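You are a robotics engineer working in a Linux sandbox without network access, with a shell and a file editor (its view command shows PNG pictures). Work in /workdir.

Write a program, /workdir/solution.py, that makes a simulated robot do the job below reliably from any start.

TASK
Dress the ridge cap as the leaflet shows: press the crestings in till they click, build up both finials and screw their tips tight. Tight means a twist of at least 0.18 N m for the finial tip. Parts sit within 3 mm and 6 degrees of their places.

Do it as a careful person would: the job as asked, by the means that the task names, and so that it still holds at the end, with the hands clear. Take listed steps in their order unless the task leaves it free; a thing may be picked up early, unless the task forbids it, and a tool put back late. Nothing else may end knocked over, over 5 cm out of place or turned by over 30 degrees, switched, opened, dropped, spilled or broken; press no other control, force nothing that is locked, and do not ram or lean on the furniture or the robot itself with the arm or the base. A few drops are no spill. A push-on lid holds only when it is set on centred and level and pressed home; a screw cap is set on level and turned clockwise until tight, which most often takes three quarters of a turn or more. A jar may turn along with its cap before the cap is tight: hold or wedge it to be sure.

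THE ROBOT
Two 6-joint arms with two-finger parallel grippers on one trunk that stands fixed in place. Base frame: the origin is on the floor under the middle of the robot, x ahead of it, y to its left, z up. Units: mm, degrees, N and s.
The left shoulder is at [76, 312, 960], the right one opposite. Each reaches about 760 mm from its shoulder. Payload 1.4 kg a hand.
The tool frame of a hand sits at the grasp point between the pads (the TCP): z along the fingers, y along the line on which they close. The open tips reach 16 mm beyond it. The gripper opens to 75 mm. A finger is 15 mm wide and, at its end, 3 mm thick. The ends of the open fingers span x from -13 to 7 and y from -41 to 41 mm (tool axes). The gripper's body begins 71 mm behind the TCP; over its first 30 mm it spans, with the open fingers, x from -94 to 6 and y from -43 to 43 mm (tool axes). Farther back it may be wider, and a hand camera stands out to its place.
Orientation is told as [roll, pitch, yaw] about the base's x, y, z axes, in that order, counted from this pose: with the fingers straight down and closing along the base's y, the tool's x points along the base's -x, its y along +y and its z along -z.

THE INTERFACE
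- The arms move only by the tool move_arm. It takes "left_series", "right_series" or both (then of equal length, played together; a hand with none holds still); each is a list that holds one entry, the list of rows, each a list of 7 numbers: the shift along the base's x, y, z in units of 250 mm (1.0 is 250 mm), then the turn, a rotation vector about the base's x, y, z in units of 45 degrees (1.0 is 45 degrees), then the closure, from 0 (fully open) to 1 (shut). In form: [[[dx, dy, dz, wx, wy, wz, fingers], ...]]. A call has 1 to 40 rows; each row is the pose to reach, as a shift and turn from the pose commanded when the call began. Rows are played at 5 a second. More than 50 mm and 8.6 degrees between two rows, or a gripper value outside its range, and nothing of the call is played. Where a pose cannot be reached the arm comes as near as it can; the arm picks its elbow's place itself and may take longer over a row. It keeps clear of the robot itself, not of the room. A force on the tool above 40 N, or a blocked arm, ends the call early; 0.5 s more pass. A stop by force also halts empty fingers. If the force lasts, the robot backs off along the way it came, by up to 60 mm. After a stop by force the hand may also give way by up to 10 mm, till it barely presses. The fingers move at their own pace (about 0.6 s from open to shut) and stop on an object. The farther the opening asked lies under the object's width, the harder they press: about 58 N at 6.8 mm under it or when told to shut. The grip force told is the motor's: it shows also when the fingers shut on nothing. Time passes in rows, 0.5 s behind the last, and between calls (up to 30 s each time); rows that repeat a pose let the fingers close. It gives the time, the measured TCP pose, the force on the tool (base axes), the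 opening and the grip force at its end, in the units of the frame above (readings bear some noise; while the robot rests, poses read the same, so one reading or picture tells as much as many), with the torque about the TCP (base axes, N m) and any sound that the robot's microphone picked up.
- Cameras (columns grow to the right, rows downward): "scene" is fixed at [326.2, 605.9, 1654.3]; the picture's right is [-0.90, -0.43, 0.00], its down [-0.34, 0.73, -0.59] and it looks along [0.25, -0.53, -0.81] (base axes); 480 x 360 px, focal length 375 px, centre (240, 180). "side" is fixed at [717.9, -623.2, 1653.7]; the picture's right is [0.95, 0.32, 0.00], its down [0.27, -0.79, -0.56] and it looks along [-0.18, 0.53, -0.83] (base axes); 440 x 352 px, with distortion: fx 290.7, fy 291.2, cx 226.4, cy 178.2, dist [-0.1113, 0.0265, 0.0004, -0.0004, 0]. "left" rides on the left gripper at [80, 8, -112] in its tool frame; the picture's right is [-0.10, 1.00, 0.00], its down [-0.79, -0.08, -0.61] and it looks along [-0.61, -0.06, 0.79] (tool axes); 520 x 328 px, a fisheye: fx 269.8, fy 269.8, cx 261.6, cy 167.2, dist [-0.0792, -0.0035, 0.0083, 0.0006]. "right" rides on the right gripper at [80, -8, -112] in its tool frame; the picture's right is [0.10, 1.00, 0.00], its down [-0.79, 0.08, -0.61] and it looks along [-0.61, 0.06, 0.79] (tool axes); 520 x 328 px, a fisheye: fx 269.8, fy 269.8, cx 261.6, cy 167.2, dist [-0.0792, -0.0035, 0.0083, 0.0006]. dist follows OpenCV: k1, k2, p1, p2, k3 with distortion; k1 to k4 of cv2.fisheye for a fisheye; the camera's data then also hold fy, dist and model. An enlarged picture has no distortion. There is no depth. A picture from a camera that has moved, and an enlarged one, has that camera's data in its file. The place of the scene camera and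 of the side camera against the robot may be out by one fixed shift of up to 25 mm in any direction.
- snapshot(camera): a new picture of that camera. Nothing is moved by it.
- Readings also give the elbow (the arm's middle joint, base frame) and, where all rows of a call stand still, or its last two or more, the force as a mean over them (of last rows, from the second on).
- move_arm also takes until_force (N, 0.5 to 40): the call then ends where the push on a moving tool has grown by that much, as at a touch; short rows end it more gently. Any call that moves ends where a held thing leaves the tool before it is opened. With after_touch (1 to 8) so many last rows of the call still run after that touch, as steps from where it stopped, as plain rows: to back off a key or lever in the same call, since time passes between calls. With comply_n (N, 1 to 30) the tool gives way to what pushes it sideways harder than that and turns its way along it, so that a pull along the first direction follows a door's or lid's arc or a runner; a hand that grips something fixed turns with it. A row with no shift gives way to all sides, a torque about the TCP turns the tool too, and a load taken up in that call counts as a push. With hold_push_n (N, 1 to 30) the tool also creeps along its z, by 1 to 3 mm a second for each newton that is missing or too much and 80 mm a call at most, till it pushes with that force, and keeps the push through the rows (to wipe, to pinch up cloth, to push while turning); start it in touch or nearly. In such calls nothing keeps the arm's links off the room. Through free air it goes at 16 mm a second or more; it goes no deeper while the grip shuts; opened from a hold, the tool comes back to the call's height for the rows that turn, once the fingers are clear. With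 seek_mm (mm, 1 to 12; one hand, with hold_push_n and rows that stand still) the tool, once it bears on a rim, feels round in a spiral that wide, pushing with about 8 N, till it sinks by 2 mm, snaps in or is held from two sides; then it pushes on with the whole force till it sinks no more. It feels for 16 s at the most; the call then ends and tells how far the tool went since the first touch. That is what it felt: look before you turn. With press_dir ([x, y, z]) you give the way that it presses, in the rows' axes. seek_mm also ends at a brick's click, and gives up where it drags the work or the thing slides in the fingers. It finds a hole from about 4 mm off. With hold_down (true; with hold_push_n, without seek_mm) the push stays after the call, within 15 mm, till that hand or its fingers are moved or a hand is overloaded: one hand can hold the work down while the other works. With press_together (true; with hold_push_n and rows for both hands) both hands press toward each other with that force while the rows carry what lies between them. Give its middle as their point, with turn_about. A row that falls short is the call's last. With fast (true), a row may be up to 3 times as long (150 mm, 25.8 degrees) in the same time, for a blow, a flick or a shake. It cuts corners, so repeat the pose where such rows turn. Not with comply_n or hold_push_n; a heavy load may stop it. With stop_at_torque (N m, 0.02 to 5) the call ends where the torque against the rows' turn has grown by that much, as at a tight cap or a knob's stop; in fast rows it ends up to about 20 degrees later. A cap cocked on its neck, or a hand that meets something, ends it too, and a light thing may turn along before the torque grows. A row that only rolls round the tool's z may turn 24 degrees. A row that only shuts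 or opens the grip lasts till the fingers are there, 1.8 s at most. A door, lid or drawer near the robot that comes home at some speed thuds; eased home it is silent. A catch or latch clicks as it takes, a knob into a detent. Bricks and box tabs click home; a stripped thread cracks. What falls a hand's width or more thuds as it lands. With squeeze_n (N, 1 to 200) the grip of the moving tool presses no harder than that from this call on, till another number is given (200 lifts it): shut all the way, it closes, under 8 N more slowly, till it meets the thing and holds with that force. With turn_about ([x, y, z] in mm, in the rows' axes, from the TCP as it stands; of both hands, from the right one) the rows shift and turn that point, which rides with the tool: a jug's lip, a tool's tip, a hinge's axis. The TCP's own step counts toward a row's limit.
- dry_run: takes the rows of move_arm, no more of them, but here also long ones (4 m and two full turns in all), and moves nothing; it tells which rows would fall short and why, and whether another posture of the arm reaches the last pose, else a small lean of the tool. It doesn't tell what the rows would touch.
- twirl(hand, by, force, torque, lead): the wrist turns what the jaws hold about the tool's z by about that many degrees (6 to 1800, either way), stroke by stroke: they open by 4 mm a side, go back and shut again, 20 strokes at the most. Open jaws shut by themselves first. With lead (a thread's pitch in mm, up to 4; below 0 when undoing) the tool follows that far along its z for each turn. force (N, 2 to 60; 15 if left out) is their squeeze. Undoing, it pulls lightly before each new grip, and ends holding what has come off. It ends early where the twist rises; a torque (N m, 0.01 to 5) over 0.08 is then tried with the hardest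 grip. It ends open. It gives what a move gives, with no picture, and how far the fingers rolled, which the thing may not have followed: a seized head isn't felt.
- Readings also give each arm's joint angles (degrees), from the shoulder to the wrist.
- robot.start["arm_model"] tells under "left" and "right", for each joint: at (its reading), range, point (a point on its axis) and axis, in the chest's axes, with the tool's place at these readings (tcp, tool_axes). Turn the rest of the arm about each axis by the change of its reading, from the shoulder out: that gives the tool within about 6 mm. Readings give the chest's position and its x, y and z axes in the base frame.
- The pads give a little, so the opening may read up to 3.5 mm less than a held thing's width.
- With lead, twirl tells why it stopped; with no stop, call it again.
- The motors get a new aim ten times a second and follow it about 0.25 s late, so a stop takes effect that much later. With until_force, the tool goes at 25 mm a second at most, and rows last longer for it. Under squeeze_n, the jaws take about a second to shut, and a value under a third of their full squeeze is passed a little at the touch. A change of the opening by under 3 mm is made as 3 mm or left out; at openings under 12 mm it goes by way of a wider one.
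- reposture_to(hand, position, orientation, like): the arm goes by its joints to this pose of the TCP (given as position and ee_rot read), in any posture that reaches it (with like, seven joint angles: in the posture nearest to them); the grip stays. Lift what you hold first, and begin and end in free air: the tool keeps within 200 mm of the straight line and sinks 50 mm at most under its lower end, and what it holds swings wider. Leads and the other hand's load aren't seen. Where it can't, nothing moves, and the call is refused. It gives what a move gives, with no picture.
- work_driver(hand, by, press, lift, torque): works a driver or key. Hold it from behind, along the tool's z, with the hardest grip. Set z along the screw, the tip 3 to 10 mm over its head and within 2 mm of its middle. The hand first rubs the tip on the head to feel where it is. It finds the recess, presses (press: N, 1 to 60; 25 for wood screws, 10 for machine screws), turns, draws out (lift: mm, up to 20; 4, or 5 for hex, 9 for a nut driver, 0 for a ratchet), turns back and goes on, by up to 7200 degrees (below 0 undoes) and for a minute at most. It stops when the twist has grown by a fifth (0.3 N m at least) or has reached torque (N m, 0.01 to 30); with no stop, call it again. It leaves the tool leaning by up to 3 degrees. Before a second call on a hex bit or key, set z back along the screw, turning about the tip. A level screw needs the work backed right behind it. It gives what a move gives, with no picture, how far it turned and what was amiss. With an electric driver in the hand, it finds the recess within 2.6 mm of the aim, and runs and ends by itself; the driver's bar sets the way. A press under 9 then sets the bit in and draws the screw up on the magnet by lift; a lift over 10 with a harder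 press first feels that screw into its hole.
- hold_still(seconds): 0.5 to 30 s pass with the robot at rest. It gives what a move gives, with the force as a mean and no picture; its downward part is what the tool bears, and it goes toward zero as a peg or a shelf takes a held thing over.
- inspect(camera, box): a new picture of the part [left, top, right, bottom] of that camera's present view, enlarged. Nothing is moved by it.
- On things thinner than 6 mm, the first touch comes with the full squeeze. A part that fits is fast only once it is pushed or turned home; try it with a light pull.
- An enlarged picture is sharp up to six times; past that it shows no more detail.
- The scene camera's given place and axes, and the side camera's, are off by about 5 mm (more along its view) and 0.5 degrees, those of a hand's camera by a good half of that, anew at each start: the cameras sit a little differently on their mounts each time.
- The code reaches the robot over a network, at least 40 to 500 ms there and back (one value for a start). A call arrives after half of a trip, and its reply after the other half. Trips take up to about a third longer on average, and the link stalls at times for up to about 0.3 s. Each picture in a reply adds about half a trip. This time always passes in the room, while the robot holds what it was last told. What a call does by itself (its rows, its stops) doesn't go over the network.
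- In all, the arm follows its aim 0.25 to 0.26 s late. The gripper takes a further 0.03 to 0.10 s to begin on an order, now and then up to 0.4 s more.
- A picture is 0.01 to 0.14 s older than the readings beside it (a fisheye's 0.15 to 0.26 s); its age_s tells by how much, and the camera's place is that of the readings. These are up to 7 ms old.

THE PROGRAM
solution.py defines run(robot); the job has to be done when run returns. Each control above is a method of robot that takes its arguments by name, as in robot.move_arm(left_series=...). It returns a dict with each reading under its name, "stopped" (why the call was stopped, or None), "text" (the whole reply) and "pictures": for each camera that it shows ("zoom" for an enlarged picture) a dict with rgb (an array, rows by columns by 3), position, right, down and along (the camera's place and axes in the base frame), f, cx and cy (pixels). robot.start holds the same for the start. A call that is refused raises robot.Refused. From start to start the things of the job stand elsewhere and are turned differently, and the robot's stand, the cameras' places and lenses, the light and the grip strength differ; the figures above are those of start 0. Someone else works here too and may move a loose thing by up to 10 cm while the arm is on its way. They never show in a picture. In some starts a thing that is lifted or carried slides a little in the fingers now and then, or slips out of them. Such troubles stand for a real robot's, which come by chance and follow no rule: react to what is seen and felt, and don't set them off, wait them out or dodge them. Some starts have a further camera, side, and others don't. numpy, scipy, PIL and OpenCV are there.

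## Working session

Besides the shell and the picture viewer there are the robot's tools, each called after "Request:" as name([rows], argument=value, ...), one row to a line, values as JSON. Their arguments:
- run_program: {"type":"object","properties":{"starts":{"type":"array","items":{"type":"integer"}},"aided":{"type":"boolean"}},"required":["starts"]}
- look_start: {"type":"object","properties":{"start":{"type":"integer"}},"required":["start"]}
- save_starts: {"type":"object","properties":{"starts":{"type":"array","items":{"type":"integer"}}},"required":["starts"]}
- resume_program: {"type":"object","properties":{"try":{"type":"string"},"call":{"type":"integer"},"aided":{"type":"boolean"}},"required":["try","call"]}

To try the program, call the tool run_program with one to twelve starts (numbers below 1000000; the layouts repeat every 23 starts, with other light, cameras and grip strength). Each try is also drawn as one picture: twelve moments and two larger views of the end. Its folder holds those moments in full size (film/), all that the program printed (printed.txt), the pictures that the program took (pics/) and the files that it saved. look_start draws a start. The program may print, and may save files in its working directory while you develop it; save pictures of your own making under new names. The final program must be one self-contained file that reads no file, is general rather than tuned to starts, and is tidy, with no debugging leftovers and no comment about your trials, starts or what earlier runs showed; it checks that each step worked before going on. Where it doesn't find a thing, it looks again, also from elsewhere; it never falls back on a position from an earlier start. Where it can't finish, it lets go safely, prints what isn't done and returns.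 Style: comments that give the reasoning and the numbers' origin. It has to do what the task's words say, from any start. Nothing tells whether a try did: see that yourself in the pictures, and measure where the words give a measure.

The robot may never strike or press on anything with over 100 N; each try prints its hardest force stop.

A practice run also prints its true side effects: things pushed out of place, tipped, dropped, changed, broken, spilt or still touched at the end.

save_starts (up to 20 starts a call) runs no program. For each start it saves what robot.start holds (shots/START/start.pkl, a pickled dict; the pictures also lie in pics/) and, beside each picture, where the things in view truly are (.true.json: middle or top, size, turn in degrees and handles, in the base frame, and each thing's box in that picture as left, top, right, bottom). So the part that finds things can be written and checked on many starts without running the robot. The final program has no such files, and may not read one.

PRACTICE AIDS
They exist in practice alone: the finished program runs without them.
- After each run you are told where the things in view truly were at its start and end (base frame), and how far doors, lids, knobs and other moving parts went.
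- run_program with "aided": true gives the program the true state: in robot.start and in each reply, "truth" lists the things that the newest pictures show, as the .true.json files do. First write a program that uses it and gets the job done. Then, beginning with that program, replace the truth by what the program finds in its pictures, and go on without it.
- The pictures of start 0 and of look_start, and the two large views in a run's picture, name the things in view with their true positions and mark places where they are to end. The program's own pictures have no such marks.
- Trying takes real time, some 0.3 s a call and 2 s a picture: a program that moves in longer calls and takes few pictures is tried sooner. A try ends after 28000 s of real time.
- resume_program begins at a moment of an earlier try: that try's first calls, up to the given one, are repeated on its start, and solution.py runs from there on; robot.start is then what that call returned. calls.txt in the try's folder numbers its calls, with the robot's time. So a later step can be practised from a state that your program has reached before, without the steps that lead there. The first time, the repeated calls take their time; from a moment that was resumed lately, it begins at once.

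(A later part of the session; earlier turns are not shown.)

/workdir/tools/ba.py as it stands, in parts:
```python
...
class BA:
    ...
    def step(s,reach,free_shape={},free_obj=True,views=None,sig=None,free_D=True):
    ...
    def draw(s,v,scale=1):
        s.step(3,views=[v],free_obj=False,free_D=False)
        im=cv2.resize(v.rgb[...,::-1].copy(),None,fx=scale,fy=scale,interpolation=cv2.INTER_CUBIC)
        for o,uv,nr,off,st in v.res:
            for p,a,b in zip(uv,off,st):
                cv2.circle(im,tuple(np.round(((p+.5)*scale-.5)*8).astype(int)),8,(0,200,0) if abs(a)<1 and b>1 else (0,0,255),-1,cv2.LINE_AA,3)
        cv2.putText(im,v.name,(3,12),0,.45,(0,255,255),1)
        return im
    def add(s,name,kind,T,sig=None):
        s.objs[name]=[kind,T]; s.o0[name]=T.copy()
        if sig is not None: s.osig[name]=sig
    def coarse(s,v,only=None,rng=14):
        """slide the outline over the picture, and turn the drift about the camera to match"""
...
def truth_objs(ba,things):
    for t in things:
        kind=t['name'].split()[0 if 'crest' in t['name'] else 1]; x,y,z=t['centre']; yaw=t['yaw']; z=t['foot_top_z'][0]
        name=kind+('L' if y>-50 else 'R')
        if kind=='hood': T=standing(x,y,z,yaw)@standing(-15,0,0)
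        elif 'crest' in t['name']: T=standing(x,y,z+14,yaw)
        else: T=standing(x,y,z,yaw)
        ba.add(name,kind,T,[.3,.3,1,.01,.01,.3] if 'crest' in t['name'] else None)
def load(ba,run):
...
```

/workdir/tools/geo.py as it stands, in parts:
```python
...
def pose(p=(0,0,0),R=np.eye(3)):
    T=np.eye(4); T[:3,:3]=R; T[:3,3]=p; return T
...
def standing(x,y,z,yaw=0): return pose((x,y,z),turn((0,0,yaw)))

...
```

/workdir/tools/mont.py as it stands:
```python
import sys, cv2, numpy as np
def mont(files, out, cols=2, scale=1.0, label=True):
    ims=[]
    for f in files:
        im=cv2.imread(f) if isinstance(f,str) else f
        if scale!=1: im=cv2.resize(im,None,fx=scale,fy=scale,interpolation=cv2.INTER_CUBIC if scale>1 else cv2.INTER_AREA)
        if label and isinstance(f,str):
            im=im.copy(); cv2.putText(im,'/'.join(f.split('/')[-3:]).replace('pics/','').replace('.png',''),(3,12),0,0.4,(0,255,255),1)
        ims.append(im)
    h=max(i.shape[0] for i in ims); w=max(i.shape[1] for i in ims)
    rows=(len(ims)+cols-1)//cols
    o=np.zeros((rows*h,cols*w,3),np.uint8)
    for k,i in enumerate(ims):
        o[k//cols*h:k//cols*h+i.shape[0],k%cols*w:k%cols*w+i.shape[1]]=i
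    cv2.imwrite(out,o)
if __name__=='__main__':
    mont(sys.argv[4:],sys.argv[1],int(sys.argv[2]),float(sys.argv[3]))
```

```bash
cd /workdir; P=runs/005_start0/pics; Z=($(ls $P/*zoom.png)); echo ${#Z[@]}; python3 tools/mont.py v/a.png 4 0.95 ${Z[@]:19:16}; grep -c . runs/005_start0/printed.txt; grep cmd runs/005_start0/printed.txt | cut -c1-100
```

```text
42
56
 right cmd [ 560. -400.  930.] [0, -35, 0] -> [549.6, -402.5, 927.8] [-1.0, -33.6, 0.6] F [-2.3, -0.
 right cmd [ 640. -440.  900.] [0, -40, 0] -> [639.8, -439.6, 903.7] [-0.7, -40.3, -0.2] F [-4.1, 1.
 right cmd [ 660. -300.  940.] [0, -45, -30] -> [662.2, -294.9, 951.2] [1.4, -46.5, -29.2] F [-3.1, 
 right cmd [ 600. -300.  980.] [0, -45, 0] -> [602.1, -297.6, 971.4] [-0.1, -43.4, -0.8] F [3.0, 0.1
 right cmd [ 600. -180.  940.] [0, -40, 0] -> [599.6, -177.0, 947.6] [0.5, -41.0, 1.0] F [-3.8, -0.7
 right cmd [ 560. -120.  900.] [0, -50, 0] -> [558.3, -118.6, 887.1] [-1.3, -47.7, 2.0] F [2.9, 0.8,
 right cmd [ 450. -300.  950.] [0, -40, 0] -> [457.9, -299.6, 952.1] [-0.3, -41.2, -0.8] F [2.0, 0.2
 left cmd [540. 280. 920.] [0, -30, 0] -> [531.3, 282.3, 920.3] [-0.4, -28.9, -0.7] F [-2.2, 0.6, -0
 left cmd [700. 340. 850.] [0, -55, 0] -> [691.1, 337.8, 848.8] [-0.4, -53.6, 1.3] F [-2.6, 0.2, 1.7
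 left cmd [600. 300. 950.] [0, -45, 0] -> [605.7, 302.0, 946.2] [0.1, -45.9, -1.1] F [2.2, 0.7, 0.0]
 left cmd [470.  80. 900.] [0, -30, -7] -> [467.8, 77.4, 903.7] [-0.7, -30.9, -7.9] F [-1.7, 1.8, -0
 left cmd [450.  70. 820.] [0, -55, -7] -> [453.0, 66.3, 827.5] [-2.6, -55.3, -4.7] F [0.0, 0.0, 1.8
 left cmd [450. 440. 800.] [0, -55, 0] -> [447.6, 442.7, 806.6] [1.0, -55.7, 0.4] F [-1.4, -1.0, 0.4
```

View /workdir/v/a.png

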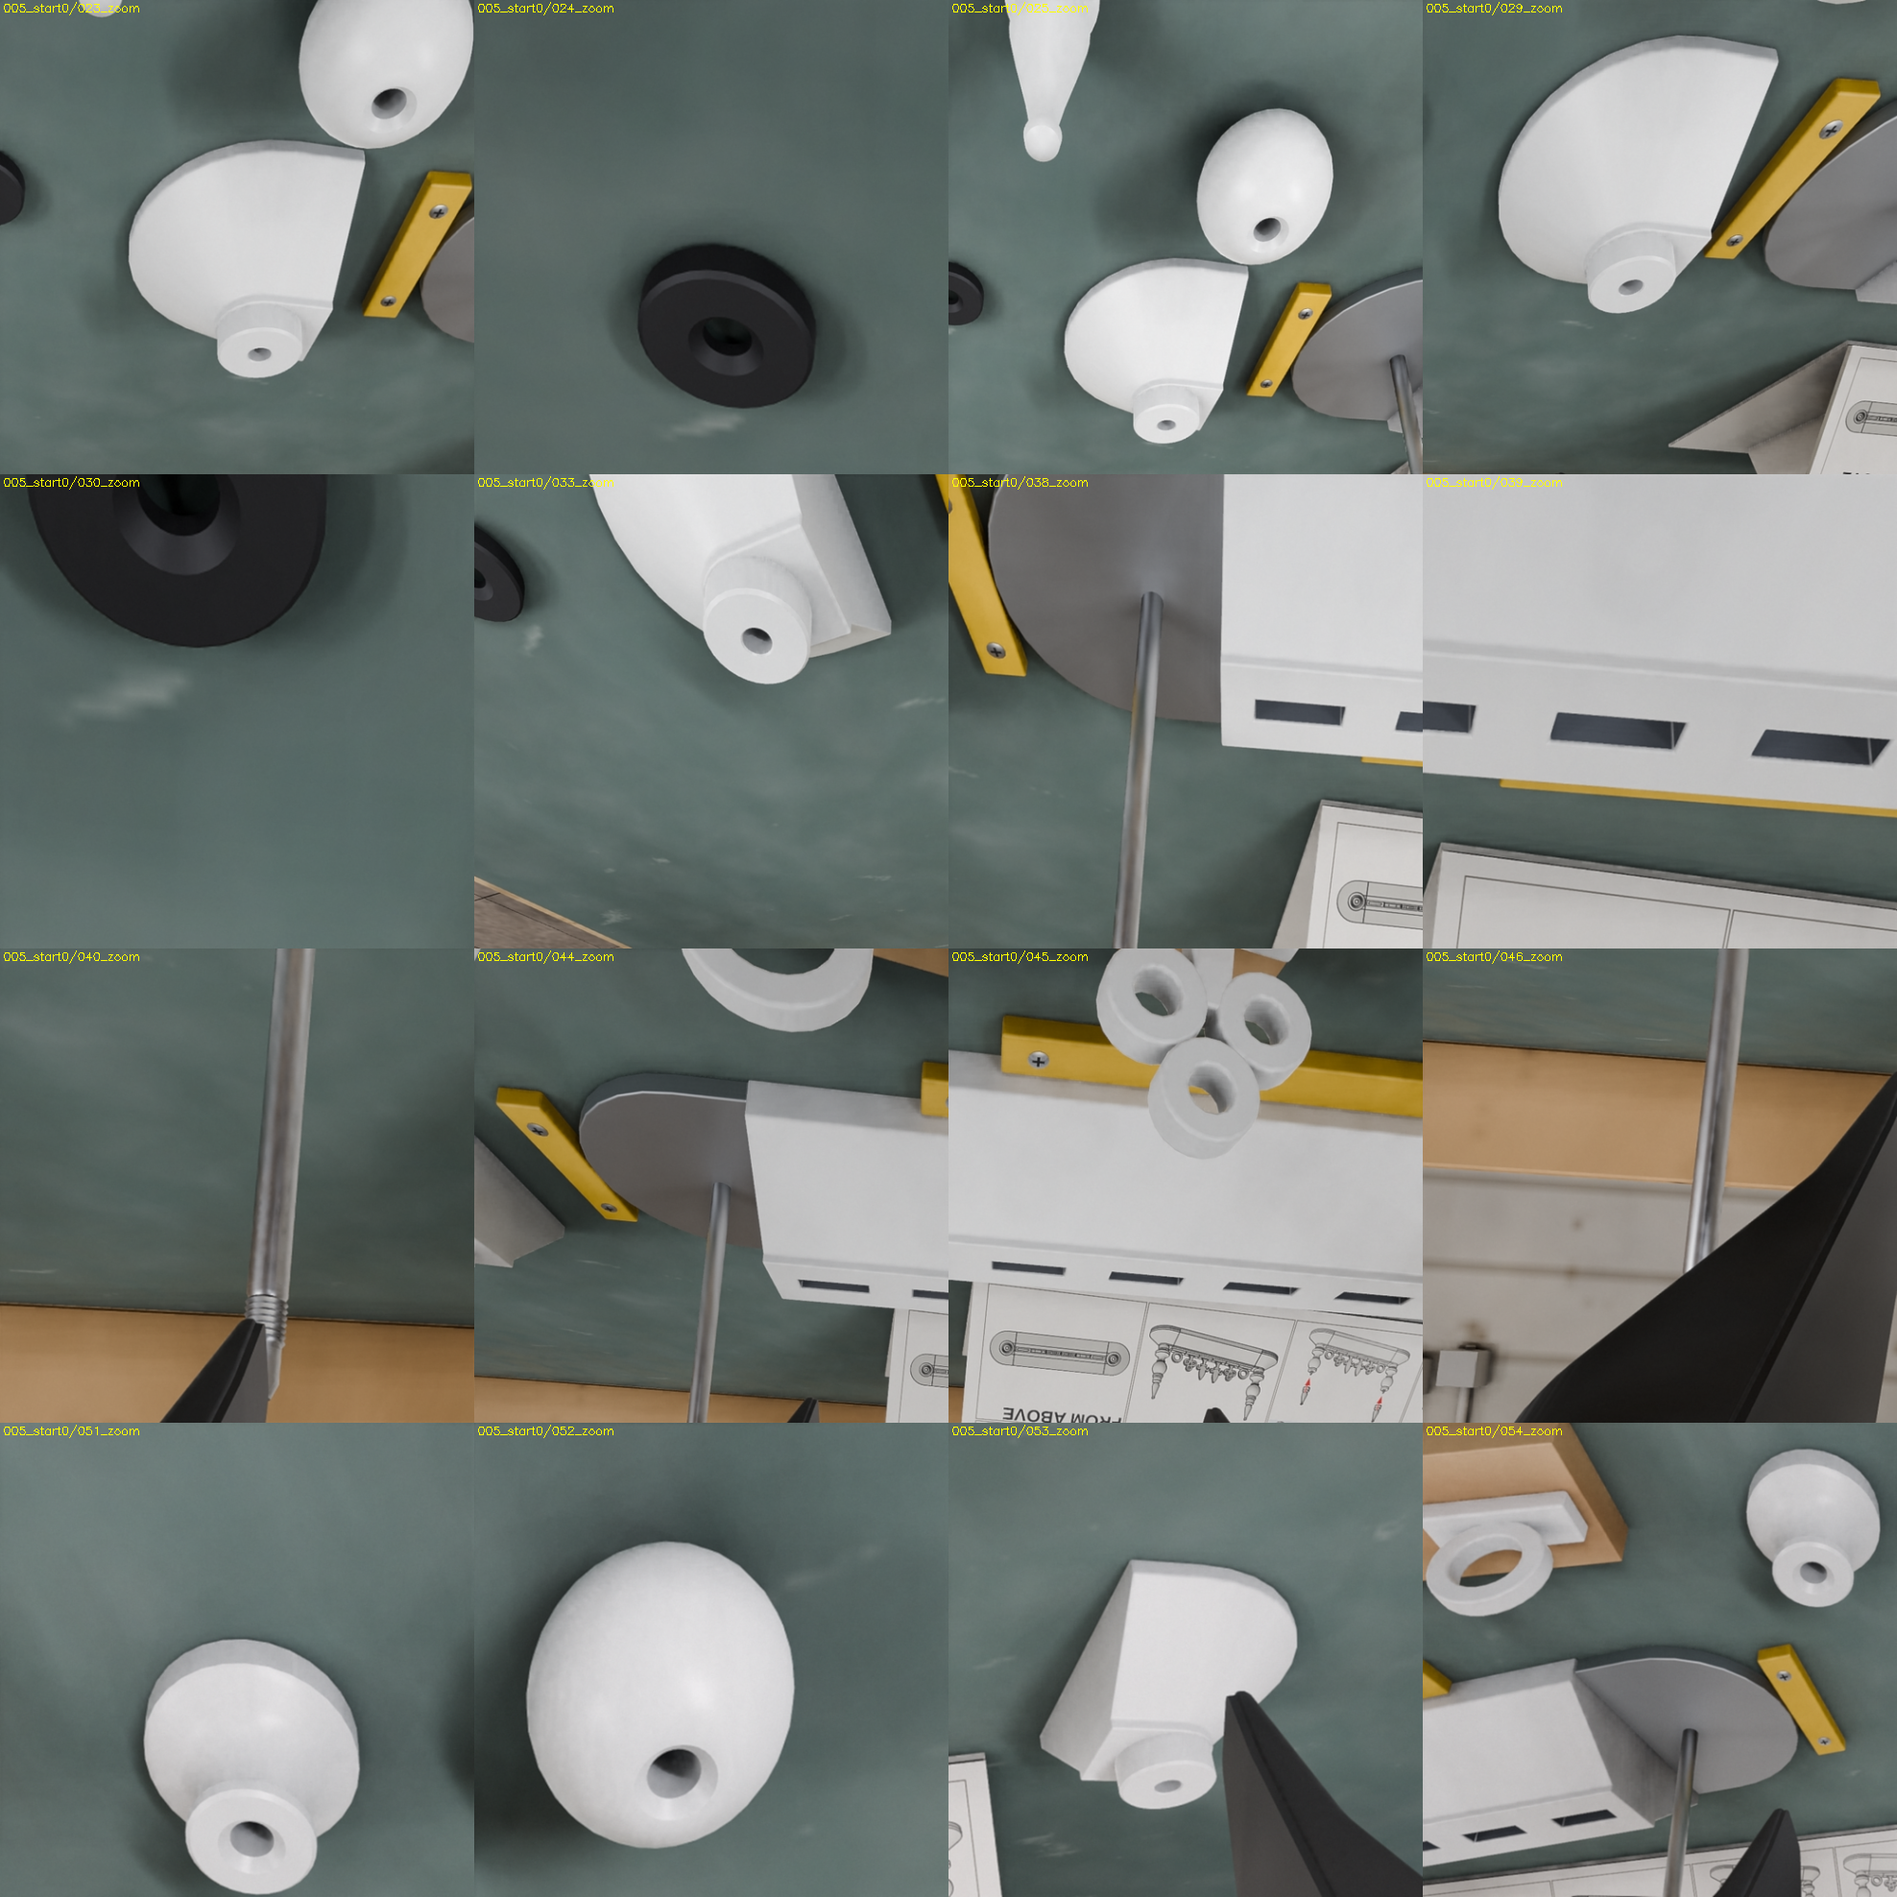

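```bash
cd /workdir; cat > /tmp/a.py <<'EOF'
import sys; sys.path.insert(0,'tools')
from ba import *; from mont import mont
np.set_printoptions(precision=1,suppress=True,linewidth=200)
P=copy.deepcopy(shapes0.P0); P['ridge'].update(zb=6,ze=12,wt=15,wb=55,zr=182,zth1=172,zp=178,sw=4.5,sl=13,zt=50); P['hood'].update(rk=4.6)
ba=BA(P); L=load(ba,'runs/004_start0'); truth_objs(ba,L[0]['truth']); load(ba,'runs/005_start0')
ba.add('ridge','ridge',standing(672,-46,740,90),[30,30,.01,.01,.01,5])
ba.add('ringR','ring',standing(525.5,-167,760,-99),[.3,.3,1,.01,.01,.3]); ba.add('tipR','tip',standing(540,-425,740),[30,30,.01,.01,.01,1])
for o in('hoodL','hoodR'): ba.osig[o]=[2,2,.01,.01,.01,.3]
fixed=[v for v in ba.views if v.cam in('scene','side') and v.grp[0].endswith('005_start0')]
for v in fixed:
    if not v.zoom:
        ba.coarse(v,rng=3)
        for r in (6,4,3,2): ba.step(r,views=[v],free_obj=False)
fz=[v for v in fixed if v.zoom]
for r in (12,12,8,8,6,6): ba.step(r,views=fz)
fs={k:[a for a in p if a not in('h',) or k=='x'] for k,p in P.items()}
for r in (8,8,6,6,4,4,3): ba.step(r,views=fz,free_shape=fs)
for k,p in ba.P.items(): print(k,{a:round(float(x),1) for a,x in p.items()})
for o,(k,T) in ba.objs.items(): print(o,T[:3,3],Rot.from_matrix(T[:3,:3]).as_rotvec(degrees=True))
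pickle.dump((ba.P,ba.objs,ba.D),open('v/ba1.pkl','wb'))
mont([ba.draw(v) for v in fz[:16]],'v/a.png',4)
EOF
time python3 /tmp/a.py
```

```text
collar {'r': 17.1, 'rc': 14.5, 'z0': 3.1, 'z1': 8.8, 'h': 12.0, 'rk': 7.1}
washer {'r': 17.1, 'h': 8.0, 'rk': 7.2, 'c': 0.7}
pedestal {'r': 24.0, 'z0': 8.9, 'r1': 16.5, 'z1': 15.0, 'r2': 12.4, 'z2': 19.8, 'r3': 10.7, 'z3': 29.3, 'r4': 13.0, 'z4': 31.5, 'z5': 34.4, 'r6': 13.9, 'h': 36.0, 'rk': 7.1}
globe {'r': 24.1, 'h': 44.0, 'zc': 21.9, 'rk': 7.1}
tip {'r': 14.2, 'z0': 13.9, 'r1': 9.1, 'z1': 19.9, 'r2': 11.8, 'z2': 29.1, 'r3': 3.9, 'z3': 70.0, 'r4': 4.8, 'z4': 72.9, 'z5': 75.6, 'r6': 2.6, 'h': 79.0}
hood {'r': 54.9, 'z0': 5.6, 'rt': 16.5, 'z1': 40.8, 'rb': 16.2, 'h': 54.0, 'b': 25.0, 'rk': 4.7, 'wt': 16.0}
ring {'w': 24.1, 't': 7.0, 'fh': 6.4, 'zc': 24.2, 'r0': 11.3, 'r1': 18.2, 'th': 5.6}
clover {'w': 24.1, 't': 7.0, 'fh': 6.2, 'sw': 5.2, 'fw': 11.5, 'fz': 13.2, 'zs': 33.3, 'x1': 12.2, 'z1': 32.6, 'z2': 50.3, 'r0': 4.8, 'r1': 10.8, 'th': 6.2}
lily {'w': 24.0, 't': 7.0, 'fh': 5.6, 'sw': 5.0, 'fw': 11.7, 'fz': 13.0, 'b0': 26.7, 'b1': 31.8, 'bw': 10.8, 'bt': 4.9, 'l0': 4.1, 'lw': 10.9, 'lz': 54.3, 'lw1': 8.9, 'lz1': 43.1, 'lw2': 8.2, 'lz2': 66.0, 'lt': 2.7, 'h': 80.0, 'th': 5.8}
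ridge {'half': 154.4, 'wb': 55.1, 'zb': 7.2, 'ze': 13.8, 'wt': 17.7, 'zt': 49.3, 'rod': 179.7, 'rr': 3.7, 'zr': 180.8, 'zth0': 158.0, 'zth1': 171.1, 'rp': 2.9, 'zp': 177.8, 're': 1.0, 'pr': 53.7, 'pc': 180.8, 'sl': 12.7, 'sw': 4.4, 'pitch': 50.0}
hoodL [767.2 332.  740. ] [ 0.  -0.  68.2]
washerL [454.4 253.8 740. ] [ 0.  0. 76.]
pedestalL [570.9 233.9 740. ] [-0. -0. 84.]
globeL [560.  320.8 740. ] [ 0. -0. 56.]
collarL [452.7 318.3 740. ] [-0. -0. 77.]
hoodR [ 677.5 -354.7  740. ] [ -0.   -0.  -94.2]
washerR [ 650. -468.  740.] [  0.   0. -98.]
pedestalR [ 458.7 -441.2  740. ] [   0.    0. -117.]
globeR [ 573.7 -339.   740. ] [  0.  -0. -76.]
collarR [ 494.4 -322.8  740. ] [ -0.   0. -77.]
lilyL [526.9  68.  760.1] [ -0.   0. -97.]
cloverL [517.7  -3.8 759.5] [ -0.    0.  -97.1]
ringL [536.1 139.1 759.4] [ -0.    0.  -97.1]
tipL [538.  441.1 740. ] [  -0.   -0. -117.]
lilyR [ 514.1 -238.1  759.9] [ -0.   0. -99.]
cloverR [537.3 -96.  759.4] [ -0.   0. -99.]
ridge [669.9 -47.4 740. ] [-0. -0. 90.]
ringR [ 525.7 -167.1  759.3] [ -0.    0.  -99.1]
tipR [ 538.2 -423.3  740. ] [-0.  0. -0.]
real	0m8.111s
user	0m14.441s
sys	0m1.089s
```

View /workdir/v/a.png

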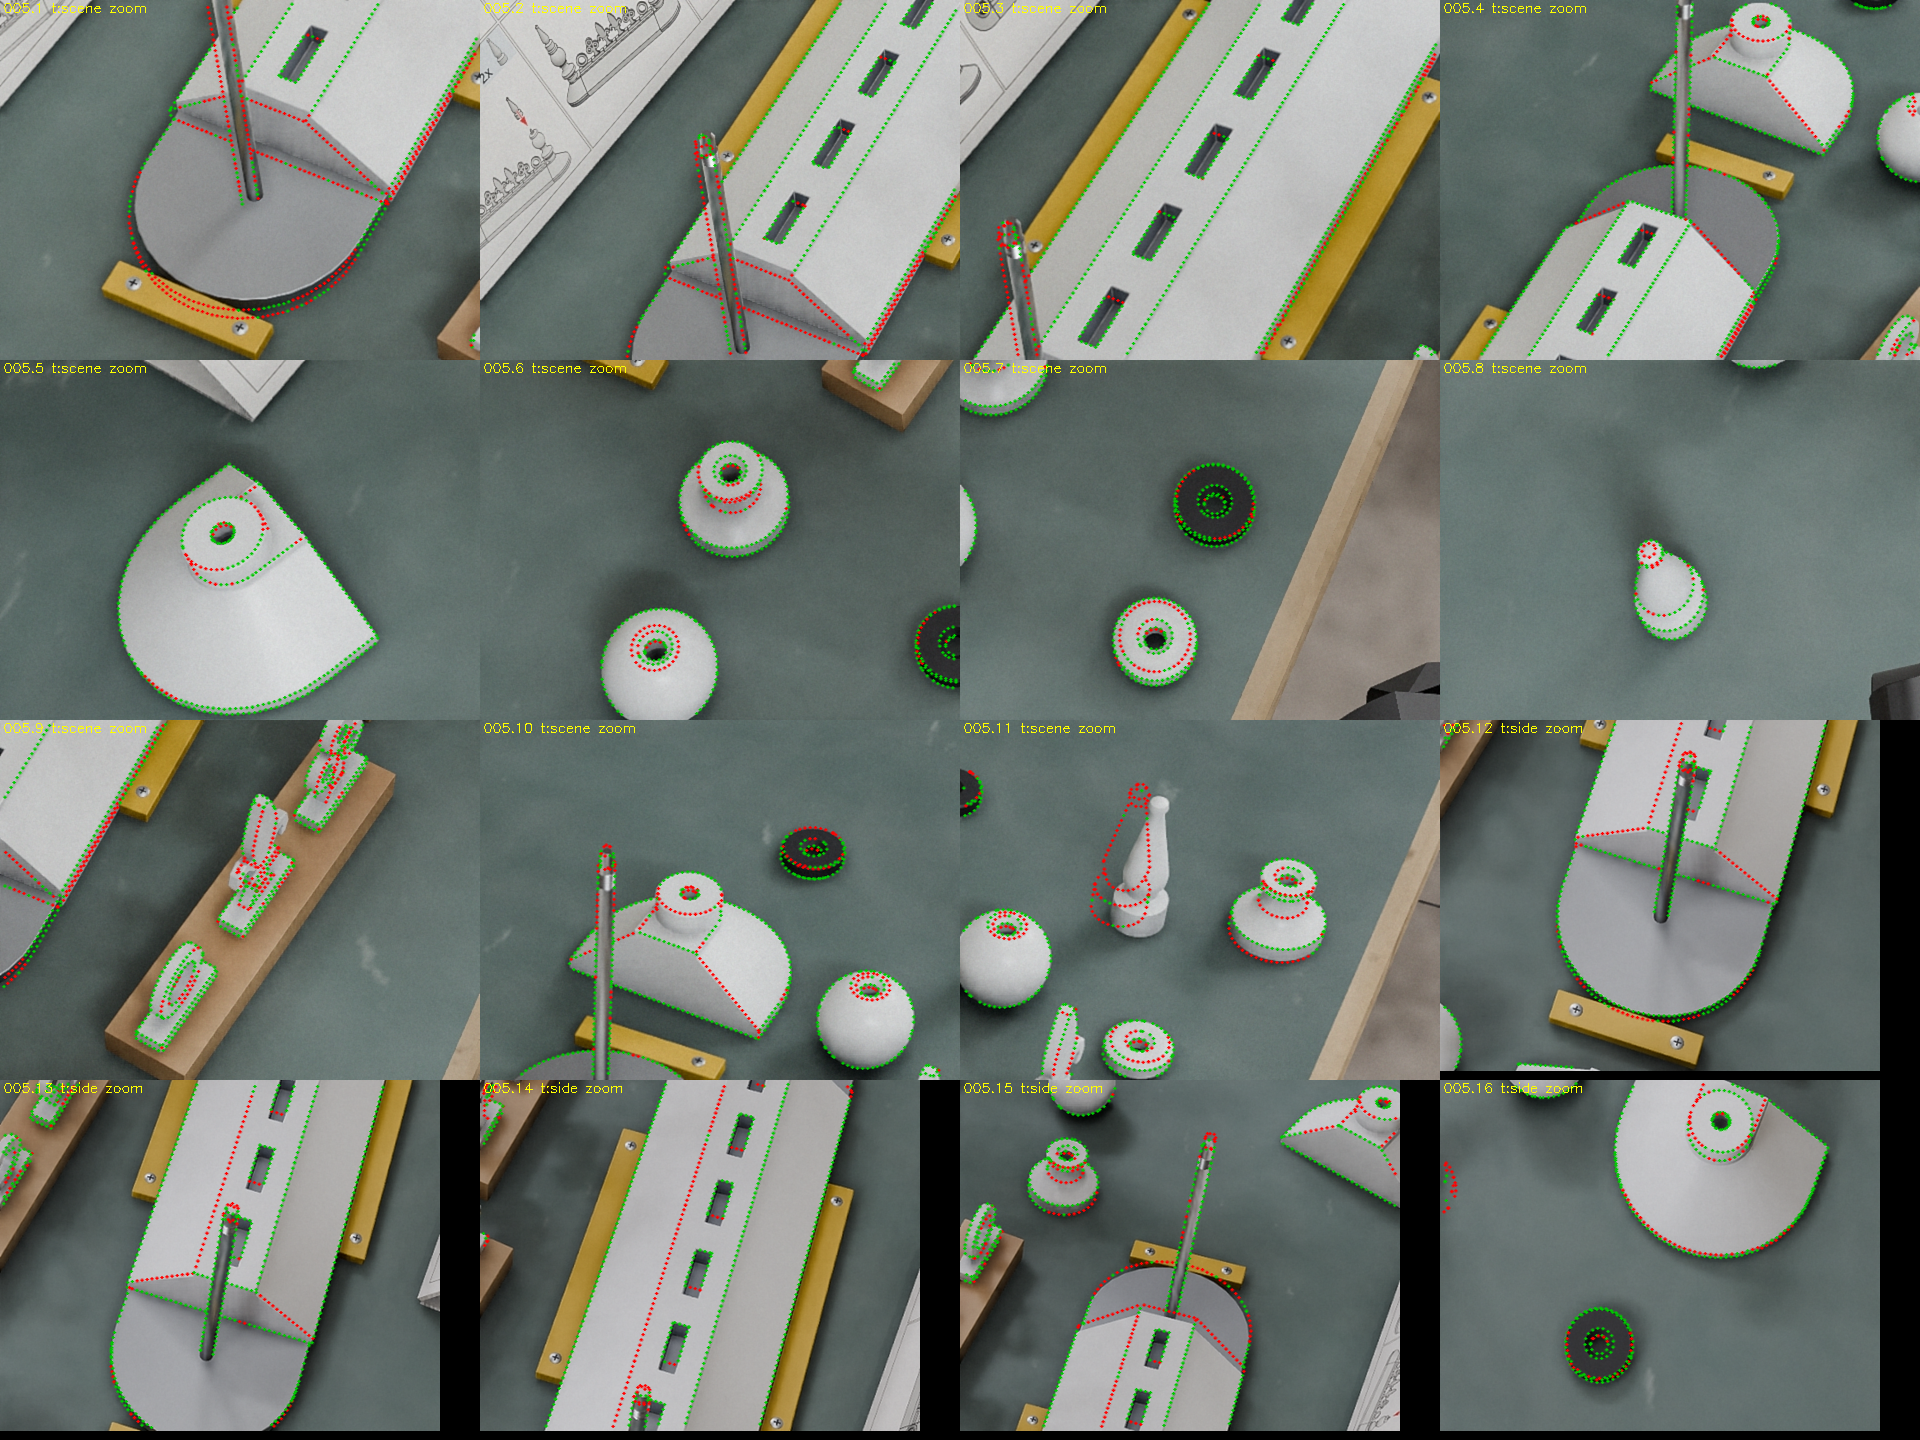

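```bash
cd /workdir; cat > /tmp/a.py <<'EOF'
import sys; sys.path.insert(0,'tools')
from ba import *; from mont import mont
np.set_printoptions(precision=1,suppress=True,linewidth=200)
P,objs,D=pickle.load(open('v/ba1.pkl','rb'))
P['ridge'].update(half=151,rod=176,pc=176,pr=55,zb=8,ze=14,zt=50,zr=178,zp=174,zth1=166,re=2,rp=3.2,wt=17)
ba=BA(P); L=load(ba,'runs/004_start0'); truth_objs(ba,L[0]['truth']); load(ba,'runs/005_start0')
ba.add('ridge','ridge',standing(670,-47.4,740,90),[30,30,.01,.01,.01,5])
ba.add('ringR','ring',standing(525.5,-167,760,-99),[.3,.3,1,.01,.01,.3]); ba.add('tipR','tip',standing(525,-418,740),[30,30,.01,.01,.01,1])
for o in('hoodL','hoodR'): ba.osig[o]=[2,2,.01,.01,.01,.3]
for c in('scene','side'): ba.D['runs/005_start0',c]=D['runs/005_start0',c]
fz=[v for v in ba.views if v.cam in('scene','side') and v.grp[0].endswith('005_start0') and v.zoom]
fs={k:[a for a in p if a not in('h',) or k=='x'] for k,p in P.items()}
for r in (12,12,8,8,6,6): ba.step(r,views=fz,free_shape={'ridge':fs['ridge']})
for r in (6,4,4,3): ba.step(r,views=fz,free_shape=fs)
print({a:round(float(x),1) for a,x in ba.P['ridge'].items()},ba.objs['ridge'][1][:3,3],ba.objs['tipR'][1][:3,3])
hv=[v for v in ba.views if v.cam in('left','right') and v.state['t']>0 and v.state[v.cam+'_position'][2]<990]
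ims=[]
for g in dict.fromkeys(v.grp for v in hv):
    vs=[v for v in hv if v.grp==g]; f=[v for v in vs if not v.zoom][0]; best=None
    for dz in (-8,0,8):
      for dy in (-6,6):
        ba.D[g]=pose((0,dy,dz)); ba.coarse(f,rng=7)
        for r in (8,8,6,4,4,3,3): ba.step(r,views=[f],free_obj=False)
        sc=sum(((abs(o)<1)&(st>2)).sum() for _,_,_,o,st in f.res)
        if best is None or sc>best[0]: best=(sc,ba.D[g])
    ba.D[g]=best[1]
    for r in (12,12,8,8,6,4,4): ba.step(r,views=vs,free_obj=False)
    ims.append(ba.draw(f))
pickle.dump((ba.P,ba.objs,ba.D,ba.o0,ba.osig),open('v/ba2.pkl','wb'))
mont(ims,'v/a.png',4,0.95)
EOF
export OMP_NUM_THREADS=1; time python3 /tmp/a.py
```

```text
{'half': 151.6, 'wb': 55.1, 'zb': 7.2, 'ze': 13.5, 'wt': 17.7, 'zt': 49.1, 'rod': 178.0, 'rr': 3.7, 'zr': 177.6, 'zth0': 158.0, 'zth1': 166.7, 'rp': 3.4, 'zp': 173.7, 're': 1.8, 'pr': 53.8, 'pc': 178.1, 'sl': 15.3, 'sw': 4.4, 'pitch': 49.9} [670.  -50.1 740. ] [ 526.4 -418.6  740. ]
real	1m2.407s
user	0m58.173s
sys	0m4.189s
```

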